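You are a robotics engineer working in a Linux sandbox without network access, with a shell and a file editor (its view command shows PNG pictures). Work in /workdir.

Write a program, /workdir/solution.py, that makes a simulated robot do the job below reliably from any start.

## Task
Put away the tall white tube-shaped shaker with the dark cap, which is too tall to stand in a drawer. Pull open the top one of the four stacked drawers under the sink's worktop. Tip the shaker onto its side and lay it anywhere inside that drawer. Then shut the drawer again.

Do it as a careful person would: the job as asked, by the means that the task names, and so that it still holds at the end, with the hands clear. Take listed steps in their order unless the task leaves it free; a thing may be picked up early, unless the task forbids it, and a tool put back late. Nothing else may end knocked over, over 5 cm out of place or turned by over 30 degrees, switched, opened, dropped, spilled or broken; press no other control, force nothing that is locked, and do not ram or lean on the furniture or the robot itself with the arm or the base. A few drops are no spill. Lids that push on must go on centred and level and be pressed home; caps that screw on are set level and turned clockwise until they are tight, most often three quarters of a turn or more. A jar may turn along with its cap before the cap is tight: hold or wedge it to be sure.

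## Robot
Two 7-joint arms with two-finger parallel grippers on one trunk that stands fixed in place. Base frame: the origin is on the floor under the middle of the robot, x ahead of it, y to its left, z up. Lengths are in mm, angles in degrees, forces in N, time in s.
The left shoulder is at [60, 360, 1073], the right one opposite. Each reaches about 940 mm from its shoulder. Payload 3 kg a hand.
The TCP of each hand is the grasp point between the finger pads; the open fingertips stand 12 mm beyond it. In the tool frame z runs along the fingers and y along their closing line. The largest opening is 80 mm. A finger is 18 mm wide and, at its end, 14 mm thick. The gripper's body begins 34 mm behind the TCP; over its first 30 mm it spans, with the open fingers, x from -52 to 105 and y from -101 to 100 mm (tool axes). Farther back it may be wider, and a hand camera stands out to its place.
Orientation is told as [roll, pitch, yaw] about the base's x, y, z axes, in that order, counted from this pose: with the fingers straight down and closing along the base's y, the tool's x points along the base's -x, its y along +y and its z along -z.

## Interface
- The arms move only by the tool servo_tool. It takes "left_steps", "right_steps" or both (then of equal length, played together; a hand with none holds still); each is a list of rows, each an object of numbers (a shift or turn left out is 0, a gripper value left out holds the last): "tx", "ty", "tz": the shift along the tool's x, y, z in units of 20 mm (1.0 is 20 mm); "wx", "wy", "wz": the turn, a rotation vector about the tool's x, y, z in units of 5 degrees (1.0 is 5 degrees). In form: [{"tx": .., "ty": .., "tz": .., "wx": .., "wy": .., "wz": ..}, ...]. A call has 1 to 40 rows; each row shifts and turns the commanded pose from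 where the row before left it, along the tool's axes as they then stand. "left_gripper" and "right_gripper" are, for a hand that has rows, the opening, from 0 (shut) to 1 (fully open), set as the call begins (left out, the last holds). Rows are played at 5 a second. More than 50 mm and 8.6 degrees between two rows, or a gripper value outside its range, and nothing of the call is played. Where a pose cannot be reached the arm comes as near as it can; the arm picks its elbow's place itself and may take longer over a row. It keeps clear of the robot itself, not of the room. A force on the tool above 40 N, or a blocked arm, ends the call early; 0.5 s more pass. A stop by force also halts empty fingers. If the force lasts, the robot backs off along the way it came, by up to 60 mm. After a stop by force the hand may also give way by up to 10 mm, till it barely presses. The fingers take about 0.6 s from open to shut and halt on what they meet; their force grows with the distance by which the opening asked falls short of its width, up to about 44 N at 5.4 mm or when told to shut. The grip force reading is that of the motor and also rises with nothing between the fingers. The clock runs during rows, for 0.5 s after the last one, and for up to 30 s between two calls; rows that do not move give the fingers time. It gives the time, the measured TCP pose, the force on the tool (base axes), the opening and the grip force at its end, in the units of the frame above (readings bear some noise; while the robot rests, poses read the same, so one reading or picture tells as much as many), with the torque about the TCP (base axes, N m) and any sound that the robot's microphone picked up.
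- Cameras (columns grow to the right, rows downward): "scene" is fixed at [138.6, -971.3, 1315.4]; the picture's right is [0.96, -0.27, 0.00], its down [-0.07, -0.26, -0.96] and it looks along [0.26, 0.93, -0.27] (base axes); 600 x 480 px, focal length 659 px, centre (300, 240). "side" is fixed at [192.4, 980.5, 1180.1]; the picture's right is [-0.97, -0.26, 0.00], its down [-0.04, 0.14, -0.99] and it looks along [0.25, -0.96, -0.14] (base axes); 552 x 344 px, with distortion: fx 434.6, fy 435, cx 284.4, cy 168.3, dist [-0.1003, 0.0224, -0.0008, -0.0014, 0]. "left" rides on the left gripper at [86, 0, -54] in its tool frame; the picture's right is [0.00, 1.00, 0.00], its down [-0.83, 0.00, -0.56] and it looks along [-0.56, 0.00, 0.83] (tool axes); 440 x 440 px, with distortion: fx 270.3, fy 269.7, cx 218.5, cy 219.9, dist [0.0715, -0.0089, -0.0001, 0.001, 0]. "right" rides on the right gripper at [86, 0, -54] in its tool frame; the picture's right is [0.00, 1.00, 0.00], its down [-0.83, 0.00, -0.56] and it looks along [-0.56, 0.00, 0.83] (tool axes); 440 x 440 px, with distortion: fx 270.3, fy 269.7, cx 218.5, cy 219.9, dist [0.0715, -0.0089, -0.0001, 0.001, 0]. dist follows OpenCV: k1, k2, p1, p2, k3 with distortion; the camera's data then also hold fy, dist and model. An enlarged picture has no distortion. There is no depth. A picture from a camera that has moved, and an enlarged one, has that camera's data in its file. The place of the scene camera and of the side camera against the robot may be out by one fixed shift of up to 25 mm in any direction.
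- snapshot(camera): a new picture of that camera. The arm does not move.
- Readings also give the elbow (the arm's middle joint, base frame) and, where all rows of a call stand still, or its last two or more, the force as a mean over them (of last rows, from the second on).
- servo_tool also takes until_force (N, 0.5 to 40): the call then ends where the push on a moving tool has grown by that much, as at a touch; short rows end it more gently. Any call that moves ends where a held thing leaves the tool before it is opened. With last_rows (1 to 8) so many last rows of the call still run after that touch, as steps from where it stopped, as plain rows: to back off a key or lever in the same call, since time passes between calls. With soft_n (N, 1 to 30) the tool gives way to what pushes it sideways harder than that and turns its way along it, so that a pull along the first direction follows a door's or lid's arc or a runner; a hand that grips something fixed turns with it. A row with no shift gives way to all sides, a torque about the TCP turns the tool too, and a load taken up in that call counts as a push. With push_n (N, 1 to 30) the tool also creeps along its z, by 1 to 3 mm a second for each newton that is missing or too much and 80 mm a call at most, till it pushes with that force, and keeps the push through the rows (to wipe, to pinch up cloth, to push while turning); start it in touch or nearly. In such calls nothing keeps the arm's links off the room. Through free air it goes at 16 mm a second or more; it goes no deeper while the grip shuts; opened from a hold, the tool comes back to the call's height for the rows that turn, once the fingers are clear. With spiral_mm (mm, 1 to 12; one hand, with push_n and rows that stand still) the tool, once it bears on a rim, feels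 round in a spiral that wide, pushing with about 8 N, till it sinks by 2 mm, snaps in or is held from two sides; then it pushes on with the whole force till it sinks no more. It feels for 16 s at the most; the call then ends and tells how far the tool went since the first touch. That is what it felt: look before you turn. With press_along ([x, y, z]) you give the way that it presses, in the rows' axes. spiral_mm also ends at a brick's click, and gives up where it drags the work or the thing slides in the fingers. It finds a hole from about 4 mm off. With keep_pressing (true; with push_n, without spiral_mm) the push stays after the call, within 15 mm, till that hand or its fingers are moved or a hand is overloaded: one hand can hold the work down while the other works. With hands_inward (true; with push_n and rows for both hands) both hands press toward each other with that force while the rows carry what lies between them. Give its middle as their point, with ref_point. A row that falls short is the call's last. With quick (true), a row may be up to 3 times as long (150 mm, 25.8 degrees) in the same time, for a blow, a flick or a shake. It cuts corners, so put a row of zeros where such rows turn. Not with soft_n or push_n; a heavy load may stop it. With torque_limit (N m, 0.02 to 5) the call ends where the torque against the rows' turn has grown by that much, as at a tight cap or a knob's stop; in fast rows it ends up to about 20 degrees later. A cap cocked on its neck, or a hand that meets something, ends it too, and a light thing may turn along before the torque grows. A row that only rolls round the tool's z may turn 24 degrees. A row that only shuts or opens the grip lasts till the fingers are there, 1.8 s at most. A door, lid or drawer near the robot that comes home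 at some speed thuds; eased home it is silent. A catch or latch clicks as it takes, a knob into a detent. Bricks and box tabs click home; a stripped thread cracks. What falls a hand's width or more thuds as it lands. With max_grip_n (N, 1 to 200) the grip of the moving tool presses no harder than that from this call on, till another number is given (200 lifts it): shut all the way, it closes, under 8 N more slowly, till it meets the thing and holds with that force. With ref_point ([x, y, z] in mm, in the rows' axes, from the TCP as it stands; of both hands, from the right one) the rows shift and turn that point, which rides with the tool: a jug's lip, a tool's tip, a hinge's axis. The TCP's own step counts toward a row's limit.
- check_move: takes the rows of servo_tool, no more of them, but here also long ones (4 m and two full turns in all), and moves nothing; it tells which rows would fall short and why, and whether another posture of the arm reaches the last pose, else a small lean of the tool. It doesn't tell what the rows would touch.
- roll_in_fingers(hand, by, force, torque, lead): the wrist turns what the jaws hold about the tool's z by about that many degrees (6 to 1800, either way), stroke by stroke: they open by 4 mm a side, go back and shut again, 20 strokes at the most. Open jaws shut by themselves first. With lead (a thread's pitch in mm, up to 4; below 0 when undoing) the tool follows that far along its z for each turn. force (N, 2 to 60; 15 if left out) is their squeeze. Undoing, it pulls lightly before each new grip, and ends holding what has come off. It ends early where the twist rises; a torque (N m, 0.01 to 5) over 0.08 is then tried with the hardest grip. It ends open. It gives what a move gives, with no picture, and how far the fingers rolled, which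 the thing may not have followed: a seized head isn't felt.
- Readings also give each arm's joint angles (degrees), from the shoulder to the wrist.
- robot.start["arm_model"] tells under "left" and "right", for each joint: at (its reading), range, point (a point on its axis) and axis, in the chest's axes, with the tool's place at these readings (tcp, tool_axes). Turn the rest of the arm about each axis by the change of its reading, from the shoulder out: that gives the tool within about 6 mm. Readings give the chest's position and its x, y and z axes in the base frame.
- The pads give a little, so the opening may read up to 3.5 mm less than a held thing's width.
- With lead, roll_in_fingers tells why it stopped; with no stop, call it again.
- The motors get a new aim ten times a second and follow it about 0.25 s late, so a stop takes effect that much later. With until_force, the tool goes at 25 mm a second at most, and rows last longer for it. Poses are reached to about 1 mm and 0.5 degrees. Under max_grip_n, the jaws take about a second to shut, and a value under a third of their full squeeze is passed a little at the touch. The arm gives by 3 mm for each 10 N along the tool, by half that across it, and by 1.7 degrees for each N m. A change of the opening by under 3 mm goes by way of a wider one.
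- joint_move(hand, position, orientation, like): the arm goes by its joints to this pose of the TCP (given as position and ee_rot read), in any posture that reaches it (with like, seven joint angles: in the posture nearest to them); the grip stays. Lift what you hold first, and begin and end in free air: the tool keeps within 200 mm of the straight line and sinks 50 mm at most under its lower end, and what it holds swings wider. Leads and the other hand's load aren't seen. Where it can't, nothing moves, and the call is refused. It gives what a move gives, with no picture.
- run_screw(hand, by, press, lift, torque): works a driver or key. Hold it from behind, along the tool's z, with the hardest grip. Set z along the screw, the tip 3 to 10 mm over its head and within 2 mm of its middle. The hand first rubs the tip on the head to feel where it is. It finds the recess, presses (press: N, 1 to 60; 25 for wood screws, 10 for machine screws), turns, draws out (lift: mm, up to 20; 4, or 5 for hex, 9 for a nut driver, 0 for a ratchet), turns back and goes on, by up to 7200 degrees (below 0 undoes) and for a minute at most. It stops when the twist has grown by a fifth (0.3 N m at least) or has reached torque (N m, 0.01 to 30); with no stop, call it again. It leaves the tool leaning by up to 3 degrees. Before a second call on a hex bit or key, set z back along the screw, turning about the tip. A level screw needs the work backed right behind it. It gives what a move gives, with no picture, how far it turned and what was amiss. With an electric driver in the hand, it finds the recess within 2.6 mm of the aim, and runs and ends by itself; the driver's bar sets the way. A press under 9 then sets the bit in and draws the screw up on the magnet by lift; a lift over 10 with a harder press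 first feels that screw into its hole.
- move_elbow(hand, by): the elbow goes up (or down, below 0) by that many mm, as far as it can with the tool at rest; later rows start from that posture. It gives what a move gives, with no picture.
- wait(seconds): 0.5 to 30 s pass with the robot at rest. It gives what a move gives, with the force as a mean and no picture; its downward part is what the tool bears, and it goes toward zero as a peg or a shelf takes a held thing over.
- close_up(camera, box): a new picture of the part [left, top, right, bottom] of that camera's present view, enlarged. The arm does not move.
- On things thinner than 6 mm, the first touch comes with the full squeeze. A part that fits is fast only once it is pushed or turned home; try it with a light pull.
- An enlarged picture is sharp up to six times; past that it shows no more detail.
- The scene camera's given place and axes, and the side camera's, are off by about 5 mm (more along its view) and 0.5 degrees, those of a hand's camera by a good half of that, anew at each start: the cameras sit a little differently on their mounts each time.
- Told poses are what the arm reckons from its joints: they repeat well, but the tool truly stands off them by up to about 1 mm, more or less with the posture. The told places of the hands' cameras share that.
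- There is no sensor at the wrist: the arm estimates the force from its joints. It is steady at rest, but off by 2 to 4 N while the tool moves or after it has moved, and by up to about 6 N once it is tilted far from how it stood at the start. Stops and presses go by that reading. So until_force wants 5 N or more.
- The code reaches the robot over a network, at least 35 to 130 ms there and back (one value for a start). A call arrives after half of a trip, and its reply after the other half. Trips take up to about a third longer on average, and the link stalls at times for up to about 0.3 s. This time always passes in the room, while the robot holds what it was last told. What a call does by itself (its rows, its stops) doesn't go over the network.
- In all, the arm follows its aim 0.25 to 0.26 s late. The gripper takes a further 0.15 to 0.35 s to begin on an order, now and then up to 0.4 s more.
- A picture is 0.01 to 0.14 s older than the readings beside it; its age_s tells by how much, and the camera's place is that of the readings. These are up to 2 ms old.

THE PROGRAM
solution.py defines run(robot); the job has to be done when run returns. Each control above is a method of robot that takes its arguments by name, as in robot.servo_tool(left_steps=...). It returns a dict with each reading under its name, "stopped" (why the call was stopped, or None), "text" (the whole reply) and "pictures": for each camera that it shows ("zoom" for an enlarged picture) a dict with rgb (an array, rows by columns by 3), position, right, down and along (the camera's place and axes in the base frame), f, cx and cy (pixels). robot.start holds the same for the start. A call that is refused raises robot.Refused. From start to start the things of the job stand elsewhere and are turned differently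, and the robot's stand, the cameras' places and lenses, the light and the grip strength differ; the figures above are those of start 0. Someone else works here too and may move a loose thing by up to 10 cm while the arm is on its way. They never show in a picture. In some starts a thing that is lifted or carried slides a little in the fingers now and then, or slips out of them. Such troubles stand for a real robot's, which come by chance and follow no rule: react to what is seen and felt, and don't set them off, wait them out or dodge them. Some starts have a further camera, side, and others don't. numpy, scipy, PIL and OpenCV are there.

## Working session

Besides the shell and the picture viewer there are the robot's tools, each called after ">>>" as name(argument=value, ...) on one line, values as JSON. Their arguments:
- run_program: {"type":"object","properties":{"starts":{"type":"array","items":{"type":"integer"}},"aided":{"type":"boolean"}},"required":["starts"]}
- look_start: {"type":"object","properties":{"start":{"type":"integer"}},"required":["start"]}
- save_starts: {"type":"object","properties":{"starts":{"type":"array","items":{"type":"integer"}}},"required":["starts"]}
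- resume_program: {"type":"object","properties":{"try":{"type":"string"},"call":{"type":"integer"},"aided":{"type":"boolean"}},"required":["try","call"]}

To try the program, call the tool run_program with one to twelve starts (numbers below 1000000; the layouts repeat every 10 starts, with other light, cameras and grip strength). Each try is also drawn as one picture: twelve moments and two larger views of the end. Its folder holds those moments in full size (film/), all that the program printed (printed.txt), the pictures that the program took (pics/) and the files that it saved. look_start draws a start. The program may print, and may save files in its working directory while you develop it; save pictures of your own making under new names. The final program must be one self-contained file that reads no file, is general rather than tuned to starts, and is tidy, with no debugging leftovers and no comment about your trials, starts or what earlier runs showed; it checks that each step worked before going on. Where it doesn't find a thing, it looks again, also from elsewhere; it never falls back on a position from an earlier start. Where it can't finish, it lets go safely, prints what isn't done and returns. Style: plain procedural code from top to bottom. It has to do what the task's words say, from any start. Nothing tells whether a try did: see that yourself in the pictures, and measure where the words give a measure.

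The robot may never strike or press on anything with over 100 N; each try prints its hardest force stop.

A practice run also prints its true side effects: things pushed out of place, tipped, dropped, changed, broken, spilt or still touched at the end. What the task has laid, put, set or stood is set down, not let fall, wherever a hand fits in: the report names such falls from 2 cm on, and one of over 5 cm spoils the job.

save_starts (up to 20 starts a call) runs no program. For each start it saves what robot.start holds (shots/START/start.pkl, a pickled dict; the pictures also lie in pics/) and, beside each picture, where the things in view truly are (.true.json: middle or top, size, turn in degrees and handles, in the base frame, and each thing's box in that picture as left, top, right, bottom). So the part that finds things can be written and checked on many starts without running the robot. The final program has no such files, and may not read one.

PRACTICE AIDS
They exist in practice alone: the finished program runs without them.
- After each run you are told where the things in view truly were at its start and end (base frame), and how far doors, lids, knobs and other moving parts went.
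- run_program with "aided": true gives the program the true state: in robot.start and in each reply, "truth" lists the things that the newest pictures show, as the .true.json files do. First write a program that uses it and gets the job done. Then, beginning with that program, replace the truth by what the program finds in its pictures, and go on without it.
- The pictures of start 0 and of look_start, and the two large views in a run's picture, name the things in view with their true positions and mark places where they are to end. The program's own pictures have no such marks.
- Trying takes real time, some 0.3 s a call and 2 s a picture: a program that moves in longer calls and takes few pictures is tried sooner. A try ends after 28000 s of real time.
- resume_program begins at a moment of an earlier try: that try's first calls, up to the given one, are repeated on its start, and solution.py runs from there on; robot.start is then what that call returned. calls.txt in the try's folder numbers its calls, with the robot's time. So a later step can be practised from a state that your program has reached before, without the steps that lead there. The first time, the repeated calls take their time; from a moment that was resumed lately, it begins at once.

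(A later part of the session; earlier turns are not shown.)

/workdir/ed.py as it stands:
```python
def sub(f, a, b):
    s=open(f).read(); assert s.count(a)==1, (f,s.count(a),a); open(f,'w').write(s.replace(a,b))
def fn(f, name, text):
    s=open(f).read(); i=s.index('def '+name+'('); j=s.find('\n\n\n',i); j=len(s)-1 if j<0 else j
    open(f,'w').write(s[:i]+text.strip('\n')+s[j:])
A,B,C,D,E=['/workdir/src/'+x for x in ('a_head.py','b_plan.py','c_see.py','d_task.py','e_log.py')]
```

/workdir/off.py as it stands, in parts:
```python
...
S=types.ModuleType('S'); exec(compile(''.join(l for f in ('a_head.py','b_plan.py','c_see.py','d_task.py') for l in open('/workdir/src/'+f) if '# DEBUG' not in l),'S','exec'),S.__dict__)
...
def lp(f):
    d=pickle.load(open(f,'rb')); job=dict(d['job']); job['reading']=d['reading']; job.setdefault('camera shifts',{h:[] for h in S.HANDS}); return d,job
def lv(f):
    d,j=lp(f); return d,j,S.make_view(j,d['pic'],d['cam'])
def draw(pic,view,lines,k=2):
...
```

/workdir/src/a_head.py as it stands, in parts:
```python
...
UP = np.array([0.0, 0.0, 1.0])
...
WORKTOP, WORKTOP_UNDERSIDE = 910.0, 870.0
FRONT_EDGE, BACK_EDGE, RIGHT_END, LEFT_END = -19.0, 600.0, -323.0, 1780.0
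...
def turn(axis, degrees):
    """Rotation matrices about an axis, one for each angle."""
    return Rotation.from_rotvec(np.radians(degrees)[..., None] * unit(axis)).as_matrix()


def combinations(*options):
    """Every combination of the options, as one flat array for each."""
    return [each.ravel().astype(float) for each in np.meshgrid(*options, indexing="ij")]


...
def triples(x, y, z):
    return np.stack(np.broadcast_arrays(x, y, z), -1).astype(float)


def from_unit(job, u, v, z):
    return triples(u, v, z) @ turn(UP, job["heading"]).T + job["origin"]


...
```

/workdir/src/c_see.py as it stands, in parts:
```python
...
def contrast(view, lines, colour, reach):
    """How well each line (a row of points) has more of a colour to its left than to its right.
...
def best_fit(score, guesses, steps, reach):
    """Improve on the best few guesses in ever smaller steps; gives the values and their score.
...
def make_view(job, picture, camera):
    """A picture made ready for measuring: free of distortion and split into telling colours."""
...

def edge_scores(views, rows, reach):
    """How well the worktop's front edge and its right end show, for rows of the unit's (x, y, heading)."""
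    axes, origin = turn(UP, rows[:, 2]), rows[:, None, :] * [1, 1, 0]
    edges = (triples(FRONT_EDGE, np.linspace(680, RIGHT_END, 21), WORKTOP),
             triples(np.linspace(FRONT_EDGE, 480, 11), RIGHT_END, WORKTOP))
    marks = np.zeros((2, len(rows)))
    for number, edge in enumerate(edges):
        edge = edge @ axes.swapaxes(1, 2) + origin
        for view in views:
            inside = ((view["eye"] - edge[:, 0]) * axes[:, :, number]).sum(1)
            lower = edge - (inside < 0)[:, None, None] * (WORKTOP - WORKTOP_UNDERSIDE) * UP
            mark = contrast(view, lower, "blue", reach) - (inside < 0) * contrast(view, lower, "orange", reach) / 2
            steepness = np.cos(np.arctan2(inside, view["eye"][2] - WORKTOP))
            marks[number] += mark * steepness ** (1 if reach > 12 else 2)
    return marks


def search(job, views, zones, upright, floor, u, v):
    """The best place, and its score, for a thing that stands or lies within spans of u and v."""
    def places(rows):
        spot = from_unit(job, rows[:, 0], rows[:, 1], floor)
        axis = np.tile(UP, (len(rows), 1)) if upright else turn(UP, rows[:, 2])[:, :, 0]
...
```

>>> run_program(starts=[66,67,68,69,70,71,72,73,74,75,76], aided=true)

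```text
start 66: the program ran to its end; ended at 209 s after 130 calls; force stops 0; side effects: none; picture: runs/014_start66/film.png
truly, at the start (base frame, mm): top sink unit drawer middle [1075.0, -128.0, 778.0], slid to 0.0 (shut 0.0, open 475.0); garlic powder shaker middle [898.0, 24.0, 994.0], turned -22.0 degrees; garlic shaker flip lid middle [898.0, 23.0, 1084.0], turned to -0.0 degrees (shut 0.0, open 135.0); garlic shaker cap middle [898.0, 24.0, 1071.0], turned -22.0 degrees
truly, at the end (base frame, mm): top sink unit drawer middle [1075.0, -128.0, 778.0], slid to 0.0 (shut 0.0, open 475.0); garlic powder shaker middle [976.0, -118.0, 786.0], turned 49.0 degrees
truly, parts that move: top sink unit drawer slides from 0 (shut) to 475 (open) mm: 0 at the start, 0 to 300 on the way, 0 at the end; garlic shaker flip lid turns from 0 (shut) to 135 (open) degrees: -0 at the start, -0 to -0 on the way, 0 at the end; second sink unit drawer slides from 0 (shut) to 475 (open) mm: 0 at the start, 0 to 0 on the way, 0 at the end; third sink unit drawer slides from 0 (shut) to 475 (open) mm: 0 at the start, 0 to 0 on the way, 0 at the end
fault ('leg', 0.9) /workdir/runs/014_start66
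Trouble: the shaker slipped out of the fingers.
The shaker lies in the top drawer, and the drawer is shut.

start 67: the program ran to its end; ended at 277 s after 161 calls; force stops 0; side effects: none; picture: runs/014_start67/film.png
truly, at the start (base frame, mm): top sink unit drawer middle [775.0, -178.0, 778.0], slid to 0.0 (shut 0.0, open 475.0); garlic powder shaker middle [755.0, 147.0, 994.0], turned 123.0 degrees; garlic shaker flip lid middle [756.0, 148.0, 1084.0], turned to -0.0 degrees (shut 0.0, open 135.0); garlic shaker cap middle [755.0, 147.0, 1071.0], turned 123.0 degrees; lid middle [750.0, -86.0, 993.0], turned 90.0 degrees; mustard jar middle [750.0, -86.0, 953.0], turned 90.0 degrees
truly, at the end (base frame, mm): top sink unit drawer middle [775.0, -178.0, 778.0], slid to 0.1 (shut 0.0, open 475.0); garlic powder shaker middle [712.0, -169.0, 786.0], turned 129.0 degrees
truly, parts that move: top sink unit drawer slides from 0 (shut) to 475 (open) mm: 0 at the start, 0 to 299.2 on the way, 0.1 at the end; garlic shaker flip lid turns from 0 (shut) to 135 (open) degrees: -0 at the start, -0 to -0 on the way, 0 at the end; second sink unit drawer slides from 0 (shut) to 475 (open) mm: 0 at the start, 0 to 0 on the way, 0 at the end; third sink unit drawer slides from 0 (shut) to 475 (open) mm: 0 at the start, 0 to 0 on the way, 0 at the end
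fault ('leg', 0.7) /workdir/runs/014_start67
Trouble: the shaker slipped out of the fingers.
The shaker lies in the top drawer, and the drawer is shut.

start 68: the program ran to its end; ended at 257 s after 157 calls; force stops 0; side effects: none; picture: runs/014_start68/film.png
truly, at the start (base frame, mm): top sink unit drawer middle [705.0, -250.0, 778.0], slid to 0.0 (shut 0.0, open 475.0); garlic powder shaker middle [834.0, -139.0, 994.0], turned -39.0 degrees; lid middle [715.0, -205.0, 993.0], turned 45.0 degrees; mustard jar middle [715.0, -205.0, 953.0], turned 45.0 degrees; garlic shaker flip lid middle [834.0, -140.0, 1084.0], turned to -0.0 degrees (shut 0.0, open 135.0); garlic shaker cap middle [834.0, -139.0, 1071.0], turned -39.0 degrees
truly, at the end (base frame, mm): top sink unit drawer middle [705.0, -250.0, 778.0], slid to 0.1 (shut 0.0, open 475.0); garlic powder shaker middle [756.0, -84.0, 786.0], turned 180.0 degrees
truly, parts that move: top sink unit drawer slides from 0 (shut) to 475 (open) mm: 0 at the start, 0 to 257.2 on the way, 0.1 at the end; garlic shaker flip lid turns from 0 (shut) to 135 (open) degrees: -0 at the start, -0 to -0 on the way, 0 at the end; second sink unit drawer slides from 0 (shut) to 475 (open) mm: 0 at the start, 0 to 0 on the way, 0 at the end; third sink unit drawer slides from 0 (shut) to 475 (open) mm: 0 at the start, 0 to 0 on the way, 0 at the end
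fault ('leg', 0.4) /workdir/runs/014_start68
Trouble: the worktop's corner is not to be seen.
Trouble: the shaker slipped out of the fingers.
The shaker lies in the top drawer, and the drawer is shut.

start 69: the program ran to its end; ended at 211 s after 122 calls; force stops 0; side effects: none; picture: runs/014_start69/film.png
truly, at the start (base frame, mm): top sink unit drawer middle [925.0, -129.0, 778.0], slid to 0.0 (shut 0.0, open 475.0); garlic powder shaker middle [898.0, 173.0, 994.0], turned -93.0 degrees; garlic shaker flip lid middle [897.0, 173.0, 1084.0], turned to -0.0 degrees (shut 0.0, open 135.0); garlic shaker cap middle [898.0, 173.0, 1071.0], turned -93.0 degrees; lid middle [900.0, -193.0, 993.0], turned 90.0 degrees; mustard jar middle [900.0, -193.0, 953.0], turned 90.0 degrees
truly, at the end (base frame, mm): top sink unit drawer middle [925.0, -129.0, 778.0], slid to 0.2 (shut 0.0, open 475.0); garlic powder shaker middle [874.0, -143.0, 786.0], turned -40.0 degrees
truly, parts that move: top sink unit drawer slides from 0 (shut) to 475 (open) mm: 0 at the start, 0 to 298.9 on the way, 0.2 at the end; garlic shaker flip lid turns from 0 (shut) to 135 (open) degrees: -0 at the start, -0 to -0 on the way, 0 at the end; second sink unit drawer slides from 0 (shut) to 475 (open) mm: 0 at the start, 0 to 0 on the way, 0 at the end; third sink unit drawer slides from 0 (shut) to 475 (open) mm: 0 at the start, 0 to 0 on the way, 0 at the end
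fault ('descent', 1) /workdir/runs/014_start69
Trouble: the shaker slipped out.
The shaker lies in the top drawer, and the drawer is shut.

start 70: the program ran to its end; ended at 301 s after 173 calls; force stops 0; side effects: none; picture: runs/014_start70/film.png
truly, at the start (base frame, mm): top sink unit drawer middle [825.0, -28.0, 778.0], slid to 0.0 (shut 0.0, open 475.0); garlic powder shaker middle [731.0, 117.0, 994.0], turned 116.0 degrees; garlic shaker flip lid middle [732.0, 118.0, 1084.0], turned to -0.0 degrees (shut 0.0, open 135.0); garlic shaker cap middle [731.0, 117.0, 1071.0], turned 116.0 degrees; lid middle [800.0, -43.0, 993.0], turned 90.0 degrees; mustard jar middle [800.0, -43.0, 953.0], turned 90.0 degrees
truly, at the end (base frame, mm): top sink unit drawer middle [825.0, -28.0, 778.0], slid to 0.0 (shut 0.0, open 475.0); garlic powder shaker middle [764.0, -31.0, 787.0], turned -130.0 degrees
truly, parts that move: top sink unit drawer slides from 0 (shut) to 475 (open) mm: 0 at the start, 0 to 299.3 on the way, 0 at the end; garlic shaker flip lid turns from 0 (shut) to 135 (open) degrees: -0 at the start, -0 to 0.1 on the way, -0 at the end; second sink unit drawer slides from 0 (shut) to 475 (open) mm: 0 at the start, 0 to 0 on the way, 0 at the end; third sink unit drawer slides from 0 (shut) to 475 (open) mm: 0 at the start, 0 to 0 on the way, 0 at the end
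fault ('descent', 8) /workdir/runs/014_start70
Trouble: the shaker slipped out.
The shaker lies in the top drawer, and the drawer is shut.

start 71: the program ran to its end; ended at 167 s after 100 calls; force stops 0; side effects: none; picture: runs/014_start71/film.png
truly, at the start (base frame, mm): top sink unit drawer middle [875.0, -178.0, 778.0], slid to 0.0 (shut 0.0, open 475.0); garlic powder shaker middle [906.0, 27.0, 994.0], turned 41.0 degrees; garlic shaker flip lid middle [907.0, 26.0, 1084.0], turned to -0.0 degrees (shut 0.0, open 135.0); garlic shaker cap middle [906.0, 27.0, 1071.0], turned 41.0 degrees; lid middle [919.0, -280.0, 993.0], turned 90.0 degrees
truly, at the end (base frame, mm): top sink unit drawer middle [875.0, -178.0, 778.0], slid to 0.1 (shut 0.0, open 475.0); garlic powder shaker middle [817.0, -284.0, 786.0], turned 140.0 degrees
truly, parts that move: top sink unit drawer slides from 0 (shut) to 475 (open) mm: 0 at the start, 0 to 298.7 on the way, 0.1 at the end; garlic shaker flip lid turns from 0 (shut) to 135 (open) degrees: -0 at the start, -0 to -0 on the way, -0 at the end; second sink unit drawer slides from 0 (shut) to 475 (open) mm: 0 at the start, 0 to 0 on the way, 0 at the end; third sink unit drawer slides from 0 (shut) to 475 (open) mm: 0 at the start, 0 to 0 on the way, 0 at the end
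fault ('moved', (70, 70)) /workdir/runs/014_start71
Trouble: no clear way was found to the shaker.
The shaker lies in the top drawer, and the drawer is shut.

start 72: the program ran to its end; ended at 156 s after 94 calls; force stops 0; side effects: none; picture: runs/014_start72/film.png
truly, at the start (base frame, mm): top sink unit drawer middle [851.0, 669.0, 778.0], slid to 0.0 (shut 0.0, open 475.0); garlic powder shaker middle [767.0, 503.0, 994.0], turned 32.0 degrees; garlic shaker flip lid middle [768.0, 502.0, 1084.0], turned to -0.0 degrees (shut 0.0, open 135.0); garlic shaker cap middle [767.0, 503.0, 1071.0], turned 32.0 degrees
truly, at the end (base frame, mm): top sink unit drawer middle [851.0, 669.0, 778.0], slid to 0.0 (shut 0.0, open 475.0); garlic powder shaker middle [845.0, 587.0, 786.0], turned 89.0 degrees
truly, parts that move: top sink unit drawer slides from 0 (shut) to 475 (open) mm: 0 at the start, 0 to 298.9 on the way, 0 at the end; garlic shaker flip lid turns from 0 (shut) to 135 (open) degrees: -0 at the start, -0 to -0 on the way, 0 at the end; second sink unit drawer slides from 0 (shut) to 475 (open) mm: 0 at the start, 0 to 0 on the way, 0 at the end; third sink unit drawer slides from 0 (shut) to 475 (open) mm: 0 at the start, 0 to 0 on the way, 0 at the end
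fault ('moved', (100, 0)) /workdir/runs/014_start72
Trouble: the shaker is not seen where it was.
The shaker lies in the top drawer, and the drawer is shut.

start 73: the program ran to its end; ended at 224 s after 136 calls; force stops 0; side effects: none; picture: runs/014_start73/film.png
truly, at the start (base frame, mm): top sink unit drawer middle [725.0, -129.0, 778.0], slid to 0.0 (shut 0.0, open 475.0); garlic powder shaker middle [856.0, 213.0, 994.0], turned 70.0 degrees; garlic shaker flip lid middle [857.0, 213.0, 1084.0], turned to -0.0 degrees (shut 0.0, open 135.0); garlic shaker cap middle [856.0, 213.0, 1071.0], turned 70.0 degrees
truly, at the end (base frame, mm): top sink unit drawer middle [725.0, -129.0, 778.0], slid to 0.0 (shut 0.0, open 475.0); garlic powder shaker middle [656.0, -176.0, 786.0], turned 141.0 degrees
truly, parts that move: top sink unit drawer slides from 0 (shut) to 475 (open) mm: 0 at the start, 0 to 298.8 on the way, 0 at the end; garlic shaker flip lid turns from 0 (shut) to 135 (open) degrees: -0 at the start, -0 to -0 on the way, -0 at the end; second sink unit drawer slides from 0 (shut) to 475 (open) mm: 0 at the start, 0 to 0 on the way, 0 at the end; third sink unit drawer slides from 0 (shut) to 475 (open) mm: 0 at the start, 0 to 0 on the way, 0 at the end; tap lever turns from 0 (shut) to 40 (open) degrees: -0 at the start, -0 to -0 on the way, -0 at the end; tap spout turns from 0 (shut) to 60 (open) degrees: 0 at the start, 0 to 0 on the way, 0 at the end
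fault ('moved', (-20, -95)) /workdir/runs/014_start73
The shaker lies in the top drawer, and the drawer is shut.

start 74: the program ran to its end; ended at 322 s after 173 calls; force stops 1, the hardest at 40 N; side effects: none; picture: runs/014_start74/film.png
truly, at the start (base frame, mm): top sink unit drawer middle [775.0, -179.0, 778.0], slid to 0.0 (shut 0.0, open 475.0); garlic powder shaker middle [889.0, 70.0, 994.0], turned 36.0 degrees; lid middle [909.0, -280.0, 993.0], turned 90.0 degrees; garlic shaker flip lid middle [890.0, 69.0, 1084.0], turned to -0.0 degrees (shut 0.0, open 135.0); garlic shaker cap middle [889.0, 70.0, 1071.0], turned 36.0 degrees; mustard jar middle [909.0, -280.0, 953.0], turned 90.0 degrees
truly, at the end (base frame, mm): top sink unit drawer middle [775.0, -179.0, 778.0], slid to 0.1 (shut 0.0, open 475.0); garlic powder shaker middle [701.0, -307.0, 786.0], turned 141.0 degrees
truly, parts that move: top sink unit drawer slides from 0 (shut) to 475 (open) mm: 0 at the start, 0 to 297.8 on the way, 0.1 at the end; garlic shaker flip lid turns from 0 (shut) to 135 (open) degrees: -0 at the start, -0 to -0 on the way, -0 at the end; second sink unit drawer slides from 0 (shut) to 475 (open) mm: 0 at the start, 0 to 0 on the way, 0 at the end; third sink unit drawer slides from 0 (shut) to 475 (open) mm: 0 at the start, 0 to 0 on the way, 0 at the end
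fault ('knob', 0) /workdir/runs/014_start74
Trouble: the knob slipped out of the fingers.
Trouble: the drawer is not as far out as was thought.
The shaker lies in the top drawer, and the drawer is shut.

start 75: the program ran to its end; ended at 168 s after 100 calls; force stops 0; side effects: none; picture: runs/014_start75/film.png
truly, at the start (base frame, mm): top sink unit drawer middle [851.0, 669.0, 778.0], slid to 0.0 (shut 0.0, open 475.0); garlic powder shaker middle [767.0, 795.0, 994.0], turned 78.0 degrees
truly, at the end (base frame, mm): top sink unit drawer middle [851.0, 669.0, 778.0], slid to 0.1 (shut 0.0, open 475.0); garlic powder shaker middle [803.0, 634.0, 786.0], turned -91.0 degrees
truly, parts that move: top sink unit drawer slides from 0 (shut) to 475 (open) mm: 0 at the start, 0 to 298.7 on the way, 0.1 at the end; garlic shaker flip lid turns from 0 (shut) to 135 (open) degrees: -0 at the start, -0 to -0 on the way, -0 at the end; second sink unit drawer slides from 0 (shut) to 475 (open) mm: 0 at the start, 0 to 0 on the way, 0 at the end; third sink unit drawer slides from 0 (shut) to 475 (open) mm: 0 at the start, 0 to 0 on the way, 0 at the end
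fault ('knob', 1) /workdir/runs/014_start75
Trouble: the knob slipped out of the fingers.
The shaker lies in the top drawer, and the drawer is shut.

start 76: the program ran to its end; ended at 249 s after 157 calls; force stops 0; side effects: none; picture: runs/014_start76/film.png
truly, at the start (base frame, mm): top sink unit drawer middle [1075.0, -128.0, 778.0], slid to 0.0 (shut 0.0, open 475.0); garlic powder shaker middle [898.0, 24.0, 994.0], turned -22.0 degrees; garlic shaker flip lid middle [898.0, 23.0, 1084.0], turned to -0.0 degrees (shut 0.0, open 135.0); garlic shaker cap middle [898.0, 24.0, 1071.0], turned -22.0 degrees
truly, at the end (base frame, mm): top sink unit drawer middle [1075.0, -128.0, 778.0], slid to 0.2 (shut 0.0, open 475.0); garlic powder shaker middle [1004.0, -131.0, 786.0], turned -50.0 degrees
truly, parts that move: top sink unit drawer slides from 0 (shut) to 475 (open) mm: 0 at the start, 0 to 300.1 on the way, 0.2 at the end; garlic shaker flip lid turns from 0 (shut) to 135 (open) degrees: -0 at the start, -0 to -0 on the way, 0 at the end; second sink unit drawer slides from 0 (shut) to 475 (open) mm: 0 at the start, 0 to 0 on the way, 0 at the end; third sink unit drawer slides from 0 (shut) to 475 (open) mm: 0 at the start, 0 to 0 on the way, 0 at the end
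fault ('leg', 0.8) /workdir/runs/014_start76
Trouble: the shaker slipped out of the fingers.
Trouble: the shaker did not come up with the hand.
The shaker lies in the top drawer, and the drawer is shut.
```

```bash
cd /workdir && grep -E 'unit [0-9]|TROUBLE' runs/014_start68/log.txt | cut -c1-150; echo; grep -n -B6 -A6 'stopped in row.*40\|above 40\|force above' runs/014_start74/log.txt | grep -v 'route\|pads' | cut -c1-220 | head -40; echo; grep -v 'route\|pads\|picture' runs/014_start76/log.txt | sed -n '/INJECT/,$p' | head -50 | cut -c1-200
```

```text
1.3 unit 4 [904.4 269.3 -50.1] [115.9  48.9]
2.1 unit 4 [908.7 279.4 -44.8] [189.   29.3]
3.5 unit 6 [909.7 275.5 -44.5] [313.1  58.2]
4.6 unit 6 [909.2 278.3 -44.8] [356.2  65.5]
6.3 unit 8 [910.  276.4 -44.7] [485.1 112.4]
7.4 unit 8 [909.8 277.6 -44.8] [542.6  71.7]
9.8 unit 10 [909.8 276.6 -44.7] [685.3 133.1]
11.0 unit 10 [814.9 182.1 -44.8] [709.5  65.2]
11.0 TROUBLE the worktop's corner is not to be seen
12.2 unit 4 [552.6 -86.3 -44.7] [194.1  39.2]
13.1 unit 4 [545.7 -88.2 -45. ] [167.6 149.3]
25.6 TROUBLE the shaker slipped out of the fingers

87-9.5    147.5 servo_tool left {'left_steps': 7, 'left_gripper': 0.75} [ 333.  -171.9  835.3] gap 59.8 0.0 [0.7, -0.8, -0.3] 
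88-9.6 picture 14 left
90-9.7 knob seen left -177.0 -179.2 3.6 0.48
91-9.7    148.9 servo_tool left {'left_steps': 2} [ 347.3 -172.5  821.1] gap 59.8 0.0 [-0.9, -0.5, -1.5] 
92-9.7    150.9 servo_tool left {'left_steps': 3, 'until_force': 12} [ 370.5 -181.2  796.2] gap 59.8 0.1 [-1.4, 1.2, -1.1] 
93:9.7    152.4 servo_tool left {'left_steps': 7, 'left_gripper': 0.0, 'soft_n': 6, 'max_grip_n': 24} [ 370.5 -178.1  795.2] gap 33.8 6.3 [-2.5, 3.4, -0.4] stopped in row 1 (left hand): the force on the tool passed its l
94-9.7    154.9 servo_tool left {'left_steps': 7, 'left_gripper': 0.0, 'soft_n': 6, 'max_grip_n': 24} [ 371.3 -178.2  794.8] gap 33.6 19.9 [0.6, 2.5, -0.3] 
95-9.7    157.3 servo_tool left {'left_steps': 9, 'soft_n': 8} [ 274.2 -178.4  795. ] gap 33.6 19.8 [5.1, 2.0, -0.3] 
96-9.7    159.8 servo_tool left {'left_steps': 9, 'until_force': 18} [ 248.5 -178.4  794.9] gap 33.6 19.6 [5.1, 1.2, -1.6] 
97-9.7    162.7 servo_tool left {'left_steps': 7, 'left_gripper': 0.75} [ 248.5 -178.4  795. ] gap 59.8 0.0 [1.6, -1.1, -1.5] 
98-9.7    164.1 servo_tool left {'left_steps': 4} [ 209.7 -168.6  834.9] gap 59.8 0.1 [-0.6, 0.8, -1.3] 
99-9.7 picture 15 left

13.1 INJECT drop [ -21.6  146.4 1020.4] [-29.4 -73.8  60.7]
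13.1    80.0 servo_tool left {'left_steps': 7, 'left_gripper': 0.825} [ 819.2   17.7 1020. ] gap 66.6 0.1 [0.9, 0.3, 1.1] 
13.1    82.6 servo_tool left {'left_steps': 7, 'left_gripper': 0.0} [ 819.2   17.7 1020.1] gap 0.0 25.3 [-0.3, -0.6, -0.1] 
13.1 TROUBLE the shaker slipped out of the fingers
13.1    88.9 wait right {'seconds': 3} [ 420.8 -355.8 1336.8] gap 80.0 0.0 [0.3, -0.4, -0.4] 
13.1    91.5 servo_tool left {'left_steps': 7, 'left_gripper': 1.0} [709.6 -77.8 963.7] gap 79.7 0.1 [2.1, -2.0, 0.9] 
13.1    93.0 servo_tool left {'left_steps': 5} [ 710.6  -77.8 1032.8] gap 79.7 0.0 [-0.4, -0.4, 0.2] 
13.4 plan a viewpoint 681 20.0 left 5 [ 31.8 -55.2 -29.3 132.    5.8  67.5  -4.1] True
13.4    true move garlic powder shaker [898.0, 25.0, 1025.0] [699.0, -155.0, 786.0] 90
13.7 search orange 2 True 910.0 [ 395.6 -105.   910. ] [  0.   0. 100.] 1.06
13.9 search yellow 2 True 910.0 [ 212.7 -143.   910. ] [  0.   0. 100.] 0.27
14.0 search yellow 2 True 760.0 [-183.6  -57.3  760. ] [  0.   0. 100.] 0.22
16.3 search yellow 2 False 910.0 [530.3 -71.2 937. ] [-97.5 -22.    0. ] 0.45
17.2 search yellow 2 False 760.0 [-206.6  -91.   787. ] [74.8 66.4  0. ] 1.39
20.5 plan the shaker 635 44.4 right 61 [ 143.5  -65.6 -106.4   93.9  -64.7   73.3 -171.7] True
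20.5 grasp right 50.0 0.0 88.0 [-0.  0. -1.] {'left': np.float64(16.03848116693333), 'right': np.float64(12.17886550030138)}
20.9 search yellow 1 False 760.0 [-202.6  -82.1  787. ] [74.5 66.7  0. ] 0.82
21.1 search orange 2 True 910.0 [ 413.2 -116.8  910. ] [  0.   0. 100.] 0.55
21.1    NEARERR [ 1.3 -1.  -1. ] jar [ 12.2 -18.4]
22.9 plan the shaker 937 11.1 right 61 [ 145.1  -66.5 -106.2   92.3  -65.4   74.1 -171.4] True
23.0 grasp right 50.0 0.0 88.0 [-0.  0. -1.] {'left': 500, 'right': np.float64(2.5312886902124596)}
23.3 search yellow 1 False 760.0 [-202.8  -82.6  787. ] [74.5 66.7  0. ] 0.85
23.5 search orange 2 True 910.0 [ 413.7 -116.9  910. ] [  0.   0. 100.] 0.55
23.5    NEARERR [ 0.8 -0.7 -1. ] jar [ 12.7 -18.5]
23.5    122.0 servo_tool right {'right_steps': 1} [ 703.2 -152.8  899.1] gap 80.0 0.0 [1.1, 0.0, -0.8] 
23.8 search yellow 1 False 760.0 [-202.1  -82.3  787. ] [74.5 66.8  0. ] 0.83
24.1 search orange 2 True 910.0 [ 413.3 -116.7  910. ] [  0.   0. 100.] 0.56
24.1    NEARERR [ 1.5 -0.6 -1. ] jar [ 12.4 -18.3]
24.1    124.5 servo_tool right {'right_steps': 6} [ 703.  -151.   839.2] gap 80.0 0.2 [1.6, 1.1, -0.9] 
24.4 search yellow 1 False 760.0 [-202.   -82.6  787. ] [74.5 66.8  0. ] 0.88
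24.7 search orange 2 True 910.0 [ 413.6 -116.2  910. ] [  0.   0. 100.] 0.55
24.7    NEARERR [ 1.4 -0.3 -1. ] jar [ 12.6 -17.9]
24.7    126.7 servo_tool right {'right_steps': 5} [ 703.1 -150.8  788.9] gap 80.0 0.0 [1.3, 0.1, -0.6] 
24.7    129.0 servo_tool right {'right_steps': 7, 'right_gripper': 0.0, 'max_grip_n': 200} [ 703.2 -150.9  789. ] gap 52.8 37.8 [0.8, 0.2, -0.9] 
24.7    131.3 servo_tool right {'right_steps': 4} [ 703.6 -151.6  824.1] gap 0.0 22.5 [2.4, -0.1, 0.8] stopped in row 4 (right hand): the held thing left the tool; the commanded pose is now the
24.7 TROUBLE the shaker did not come up with the hand
24.7    134.8 wait right {'seconds': 3} [ 703.5 -151.5  824.1] gap 0.0 22.4 [2.2, -0.2, 0.6] 
24.7    137.4 servo_tool right {'right_steps': 7, 'right_gripper': 1.0} [ 703.5 -151.6  824.1] gap 79.7 0.1 [2.3, 0.1, -0.2] 
24.7    138.9 servo_tool right {'right_steps': 5} [ 704.4 -152.9  893.5] gap 79.7 0.1 [0.6, 0.8, -1.7] 
24.9 plan a viewpoint 257 20.9 right 6 [ 84.5 -83.3 -30.5 129.9 -55.3  93.   23.7] True
24.9    true move garlic powder shaker [699.0, -155.0, 786.0] [691.0, -157.0, 786.0] 90
25.2 search orange 2 True 910.0 [ 395.5 -104.9  910. ] [  0.   0. 100.] 1.05
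25.4 search yellow 2 True 910.0 [ 214.6 -139.7  910. ] [  0.   0. 100.] 0.24
25.5 search yellow 2 True 760.0 [-190.5  -60.   760. ] [  0.   0. 100.] 0.19
27.6 search yellow 2 False 910.0 [512.7 -76.4 937. ] [-97.6 -21.8   0. ] 0.41
28.5 search yellow 2 False 760.0 [-215.5  -92.6  787. ] [74.8 66.4  0. ] 1.40
31.7 plan the shaker 752 43.4 right 61 [ 143.3  -61.3 -109.3   96.6  -60.7   69.8 -172.1] True
31.7 grasp right 50.0 0.0 88.0 [-0.  0. -1.] {'left': np.float64(16.020228643927595), 'right': np.float64(12.525999452388247)}
32.0 search yellow 1 False 760.0 [-210.4  -84.6  787. ] [74.  67.3  0. ] 0.81
32.3 search orange 2 True 910.0 [ 413.2 -116.6  910. ] [  0.   0. 100.] 0.55
```

```bash
cd /workdir && cat t11.py; cat > u1.py <<'EOF'
from off import *
ims=[]
for f in sorted(glob.glob('runs/014_start68/*.pkl'))[:6]:
    d,j=lp(f); j['origin']=None; v=S.make_view(j,d['pic'],d['cam']); L=[]
    for o in ((909,277,-44.8),):
        w={'origin':np.array([o[0],o[1],0.]),'heading':o[2]}
        L+=[S.from_unit(w,-19,np.linspace(680,-323,21),z) for z in (910,870)]+[S.from_unit(w,np.linspace(-19,480,11),-323,z) for z in (910,870)]
    L=[l[i:i+2] for l in L for i in range(len(l)-1)]
    im=draw(d['pic'],v,L,k=1); ims.append(cv2.resize(im,(520,440)))
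cv2.imwrite('v/u.png',np.vstack([np.hstack(ims[:3]),np.hstack(ims[3:])]))
EOF
python3 u1.py && echo ok
```

```text
from off import *
import geo
a,b,h=S.combinations(range(250,1151,40),range(-800,801,50),range(-90,91,5))
G=np.einsum("nij,nj->ni",S.turn(S.UP,h),S.triples(a,b,h))
for n in map(int,sys.argv[1:]):
    s,T=geo.load(n)
    job={'reading':s,'arms':{h:S.read_arm(s,h) for h in S.HANDS},'origin':None,'camera shifts':{h:[] for h in S.HANDS}}
    views=[S.make_view(job,p,c) for c,p in s['pictures'].items()]; out=[len(views)]; tr=true_unit(T)
    for w in (0,2):
        def f(x,r):
            m=S.edge_scores(views,x,r); return m.sum(0)+w*m.min(0)
        val,sc=S.best_fit(f,G,(35,35,4),35)
        far=(np.linalg.norm(G[:,:2]-tr[:2],axis=1)>230)|(abs(G[:,2]-tr[2])>18)
        v2,s2=S.best_fit(f,G[far],(35,35,4),35)
        out+=[(val-tr).round(),'%.2f'%sc,'alt',(v2-tr).round(),'%.2f'%s2,'|']
    print(n,*out)
ok
```

View /workdir/v/u.png

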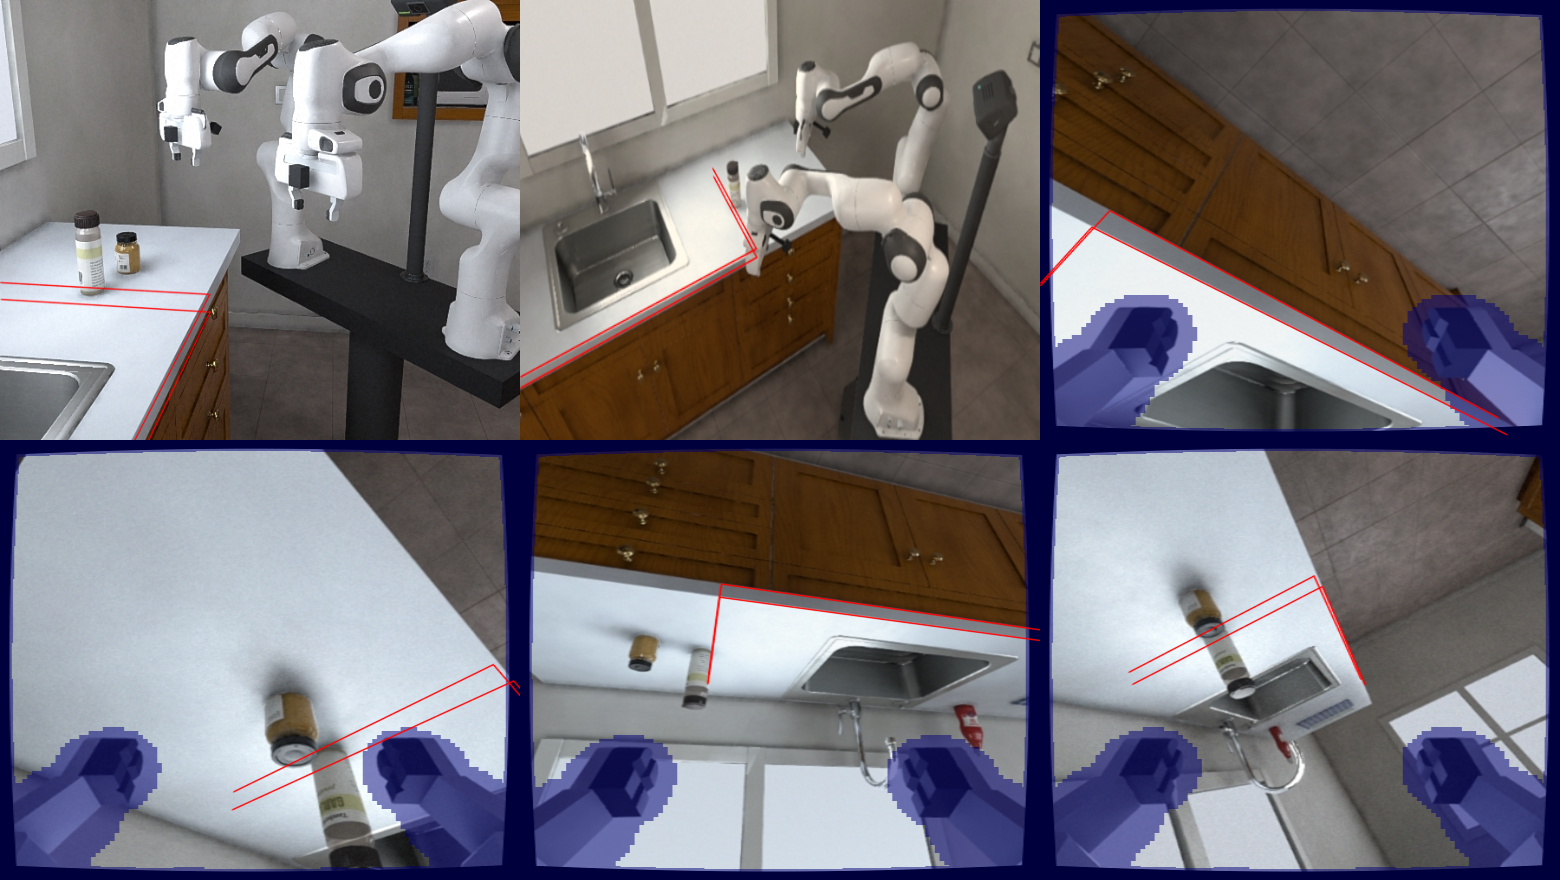

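```bash
cd /workdir && python3 - <<'EOF'
from ed import *
fn(C,'edge_scores','''
def edge_scores(views, rows, reach):
    """How well the worktop's front edge and its right end show, for rows of the unit's (x, y, heading).

    It tells against the right end if the front edge goes on beyond it.
    """
    axes, origin = turn(UP, rows[:, 2]), rows[:, None, :] * [1, 1, 0]
    edges = ((0, triples(FRONT_EDGE, np.linspace(680, RIGHT_END, 21), WORKTOP)),
             (1, triples(np.linspace(FRONT_EDGE, 480, 11), RIGHT_END, WORKTOP)),
             (0, triples(FRONT_EDGE, RIGHT_END - np.linspace(30, 330, 7), WORKTOP)))
    marks = np.zeros((3, len(rows)))
    for number, (normal, edge) in enumerate(edges):
        edge = edge @ axes.swapaxes(1, 2) + origin
        for view in views:
            inside = ((view["eye"] - edge[:, 0]) * axes[:, :, normal]).sum(1)
            lower = edge - (inside < 0)[:, None, None] * (WORKTOP - WORKTOP_UNDERSIDE) * UP
            mark = contrast(view, lower, "blue", reach) - (inside < 0) * contrast(view, lower, "orange", reach) / 2
            steepness = np.cos(np.arctan2(inside, view["eye"][2] - WORKTOP))
            marks[number] += mark * steepness ** (1 if reach > 12 else 2)
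    return np.array([marks[0], marks[1] - np.maximum(marks[2], 0) / 2])
''')
EOF
cat > u2.py <<'EOF'
from off import *
import geo
a,b,h=S.combinations(range(250,1151,40),range(-800,801,50),range(-90,91,5))
G=np.einsum("nij,nj->ni",S.turn(S.UP,h),S.triples(a,b,h))
L={0:(594,-29,0),1:(644,-178,0),2:(688,506,45),3:(494,-129,0),4:(544,-179,0),5:(688,506,45),6:(844,-129,0),7:(544,-178,0),8:(541,-87,-45),9:(694,-128,0)}
R=sorted(glob.glob('runs/01[01245678]_*'))[int(sys.argv[1])::2]
for r in R:
    views=[];fs=sorted(glob.glob(r+'/*.pkl')); tr=np.array(L[int(r[-1])])
    for f in fs:
        d,j,v=lv(f); views.append(v)
        if d['cam']=='right': break
    def f(x,r):
        m=S.edge_scores(views,x,r); return m.sum(0)+2*m.min(0)
    far=(np.linalg.norm(G[:,:2]-tr[:2],axis=1)>230)|(abs(G[:,2]-tr[2])>18)
    val,sc=S.best_fit(f,G[~far],(35,35,4),35); v2,s2=S.best_fit(f,G[far],(35,35,4),35)
    print(r[5:],len(views),(val-tr).round(),'%.2f'%sc,'alt',(v2-tr).round(),'%.2f'%s2,'  <<<<' if s2>0.8*sc and np.linalg.norm(v2-tr)>100 else '',flush=True)
EOF
python3 u2.py 0 > v/m0.txt & python3 u2.py 1 > v/m1.txt; wait; sort v/m0.txt v/m1.txt
```

```text
010_start20 4 [ 2. -2.  0.] 5.52 alt [ 56. -41.  10.] 2.89 
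010_start28 4 [ 2. -2.  1.] 3.30 alt [ 36. -54.  11.] 1.74 
011_start30 4 [-1.  4. -0.] 5.97 alt [ 14. 510.  -8.] 2.90 
011_start31 4 [ 6. -3.  1.] 4.68 alt [ 13. 240.   3.] 3.46 
011_start32 4 [ 3. -9.  0.] 3.86 alt [-120.  289.  -35.] 2.53 
011_start33 4 [ 0.  3. -0.] 5.10 alt [ 62. 173.  14.] 1.94 
011_start34 4 [10.  3. -0.] 4.96 alt [ 15. 272.  -3.] 2.24 
011_start35 4 [-2.  3. -0.] 3.96 alt [-88.  82.  -3.] 2.34 
011_start36 4 [ 9. -6.  1.] 4.09 alt [ 30. 313.  -9.] 1.78 
011_start37 4 [ 1.  0. -0.] 3.78 alt [ 25. 409.  17.] 1.51 
011_start38 4 [ -6. -25.   0.] 2.51 alt [350. 345.  -5.] 1.96 
011_start39 4 [-2. -0. -0.] 3.58 alt [ -6. 309.  -3.] 3.28   <<<<
012_start40 4 [7. 8. 1.] 7.14 alt [ 51. -16.  10.] 3.14 
012_start41 4 [-1.  4. -0.] 5.30 alt [ 16. 534.   3.] 2.52 
012_start42 4 [2. 3. 0.] 5.50 alt [136. 120. -39.] 2.32 
012_start43 4 [-1.  4. -0.] 7.27 alt [ 22.  50. -12.] 2.51 
012_start44 4 [ 2. -3.  0.] 3.80 alt [ 25. 220.   4.] 2.23 
012_start45 4 [ 4. -0. -0.] 4.38 alt [-17. 160. -31.] 2.12 
012_start46 4 [ 6.  1. -0.] 4.51 alt [ -7.  63. -12.] 2.57 
012_start47 4 [0. 5. 0.] 3.93 alt [  3. 697.  -5.] 2.87 
012_start48 4 [19. 20.  0.] 4.26 alt [ 44. -56.  10.] 1.95 
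012_start49 4 [ 1.  5. -0.] 7.44 alt [137.  90. -30.] 2.48 
012_start57 4 [-2.  2. -0.] 4.39 alt [  6. 410.   7.] 1.66 
012_start58 4 [11. 10. -0.] 3.54 alt [302. 309.  -2.] 1.83 
014_start66 4 [ 0. -1. -0.] 6.24 alt [ 19. 500.  -8.] 3.06 
014_start67 4 [ 1. -0.  0.] 4.00 alt [147. 113. -32.] 1.51 
014_start68 4 [15.  7. -0.] 2.68 alt [327. 292.   5.] 2.13 
014_start69 4 [6. 8. 0.] 5.18 alt [  5. 308.  -5.] 3.51 
014_start70 4 [8. 8. 1.] 7.12 alt [67. -8. 10.] 3.43 
014_start71 4 [-1. -0. -0.] 4.62 alt [ 23. 169.  11.] 2.99 
014_start72 4 [1. 3. 1.] 3.88 alt [-105.  294.  -35.] 2.16 
014_start73 4 [2. 0. 0.] 3.04 alt [ 31.  13. -11.] 1.59 
014_start74 4 [ 5. -5. -0.] 7.89 alt [ 70. -41.  12.] 3.01 
014_start75 4 [ 1.  6. -0.] 5.86 alt [-30.  43. -10.] 2.68 
014_start76 4 [3. 2. 0.] 6.27 alt [-12.  58. -10.] 3.27 
```

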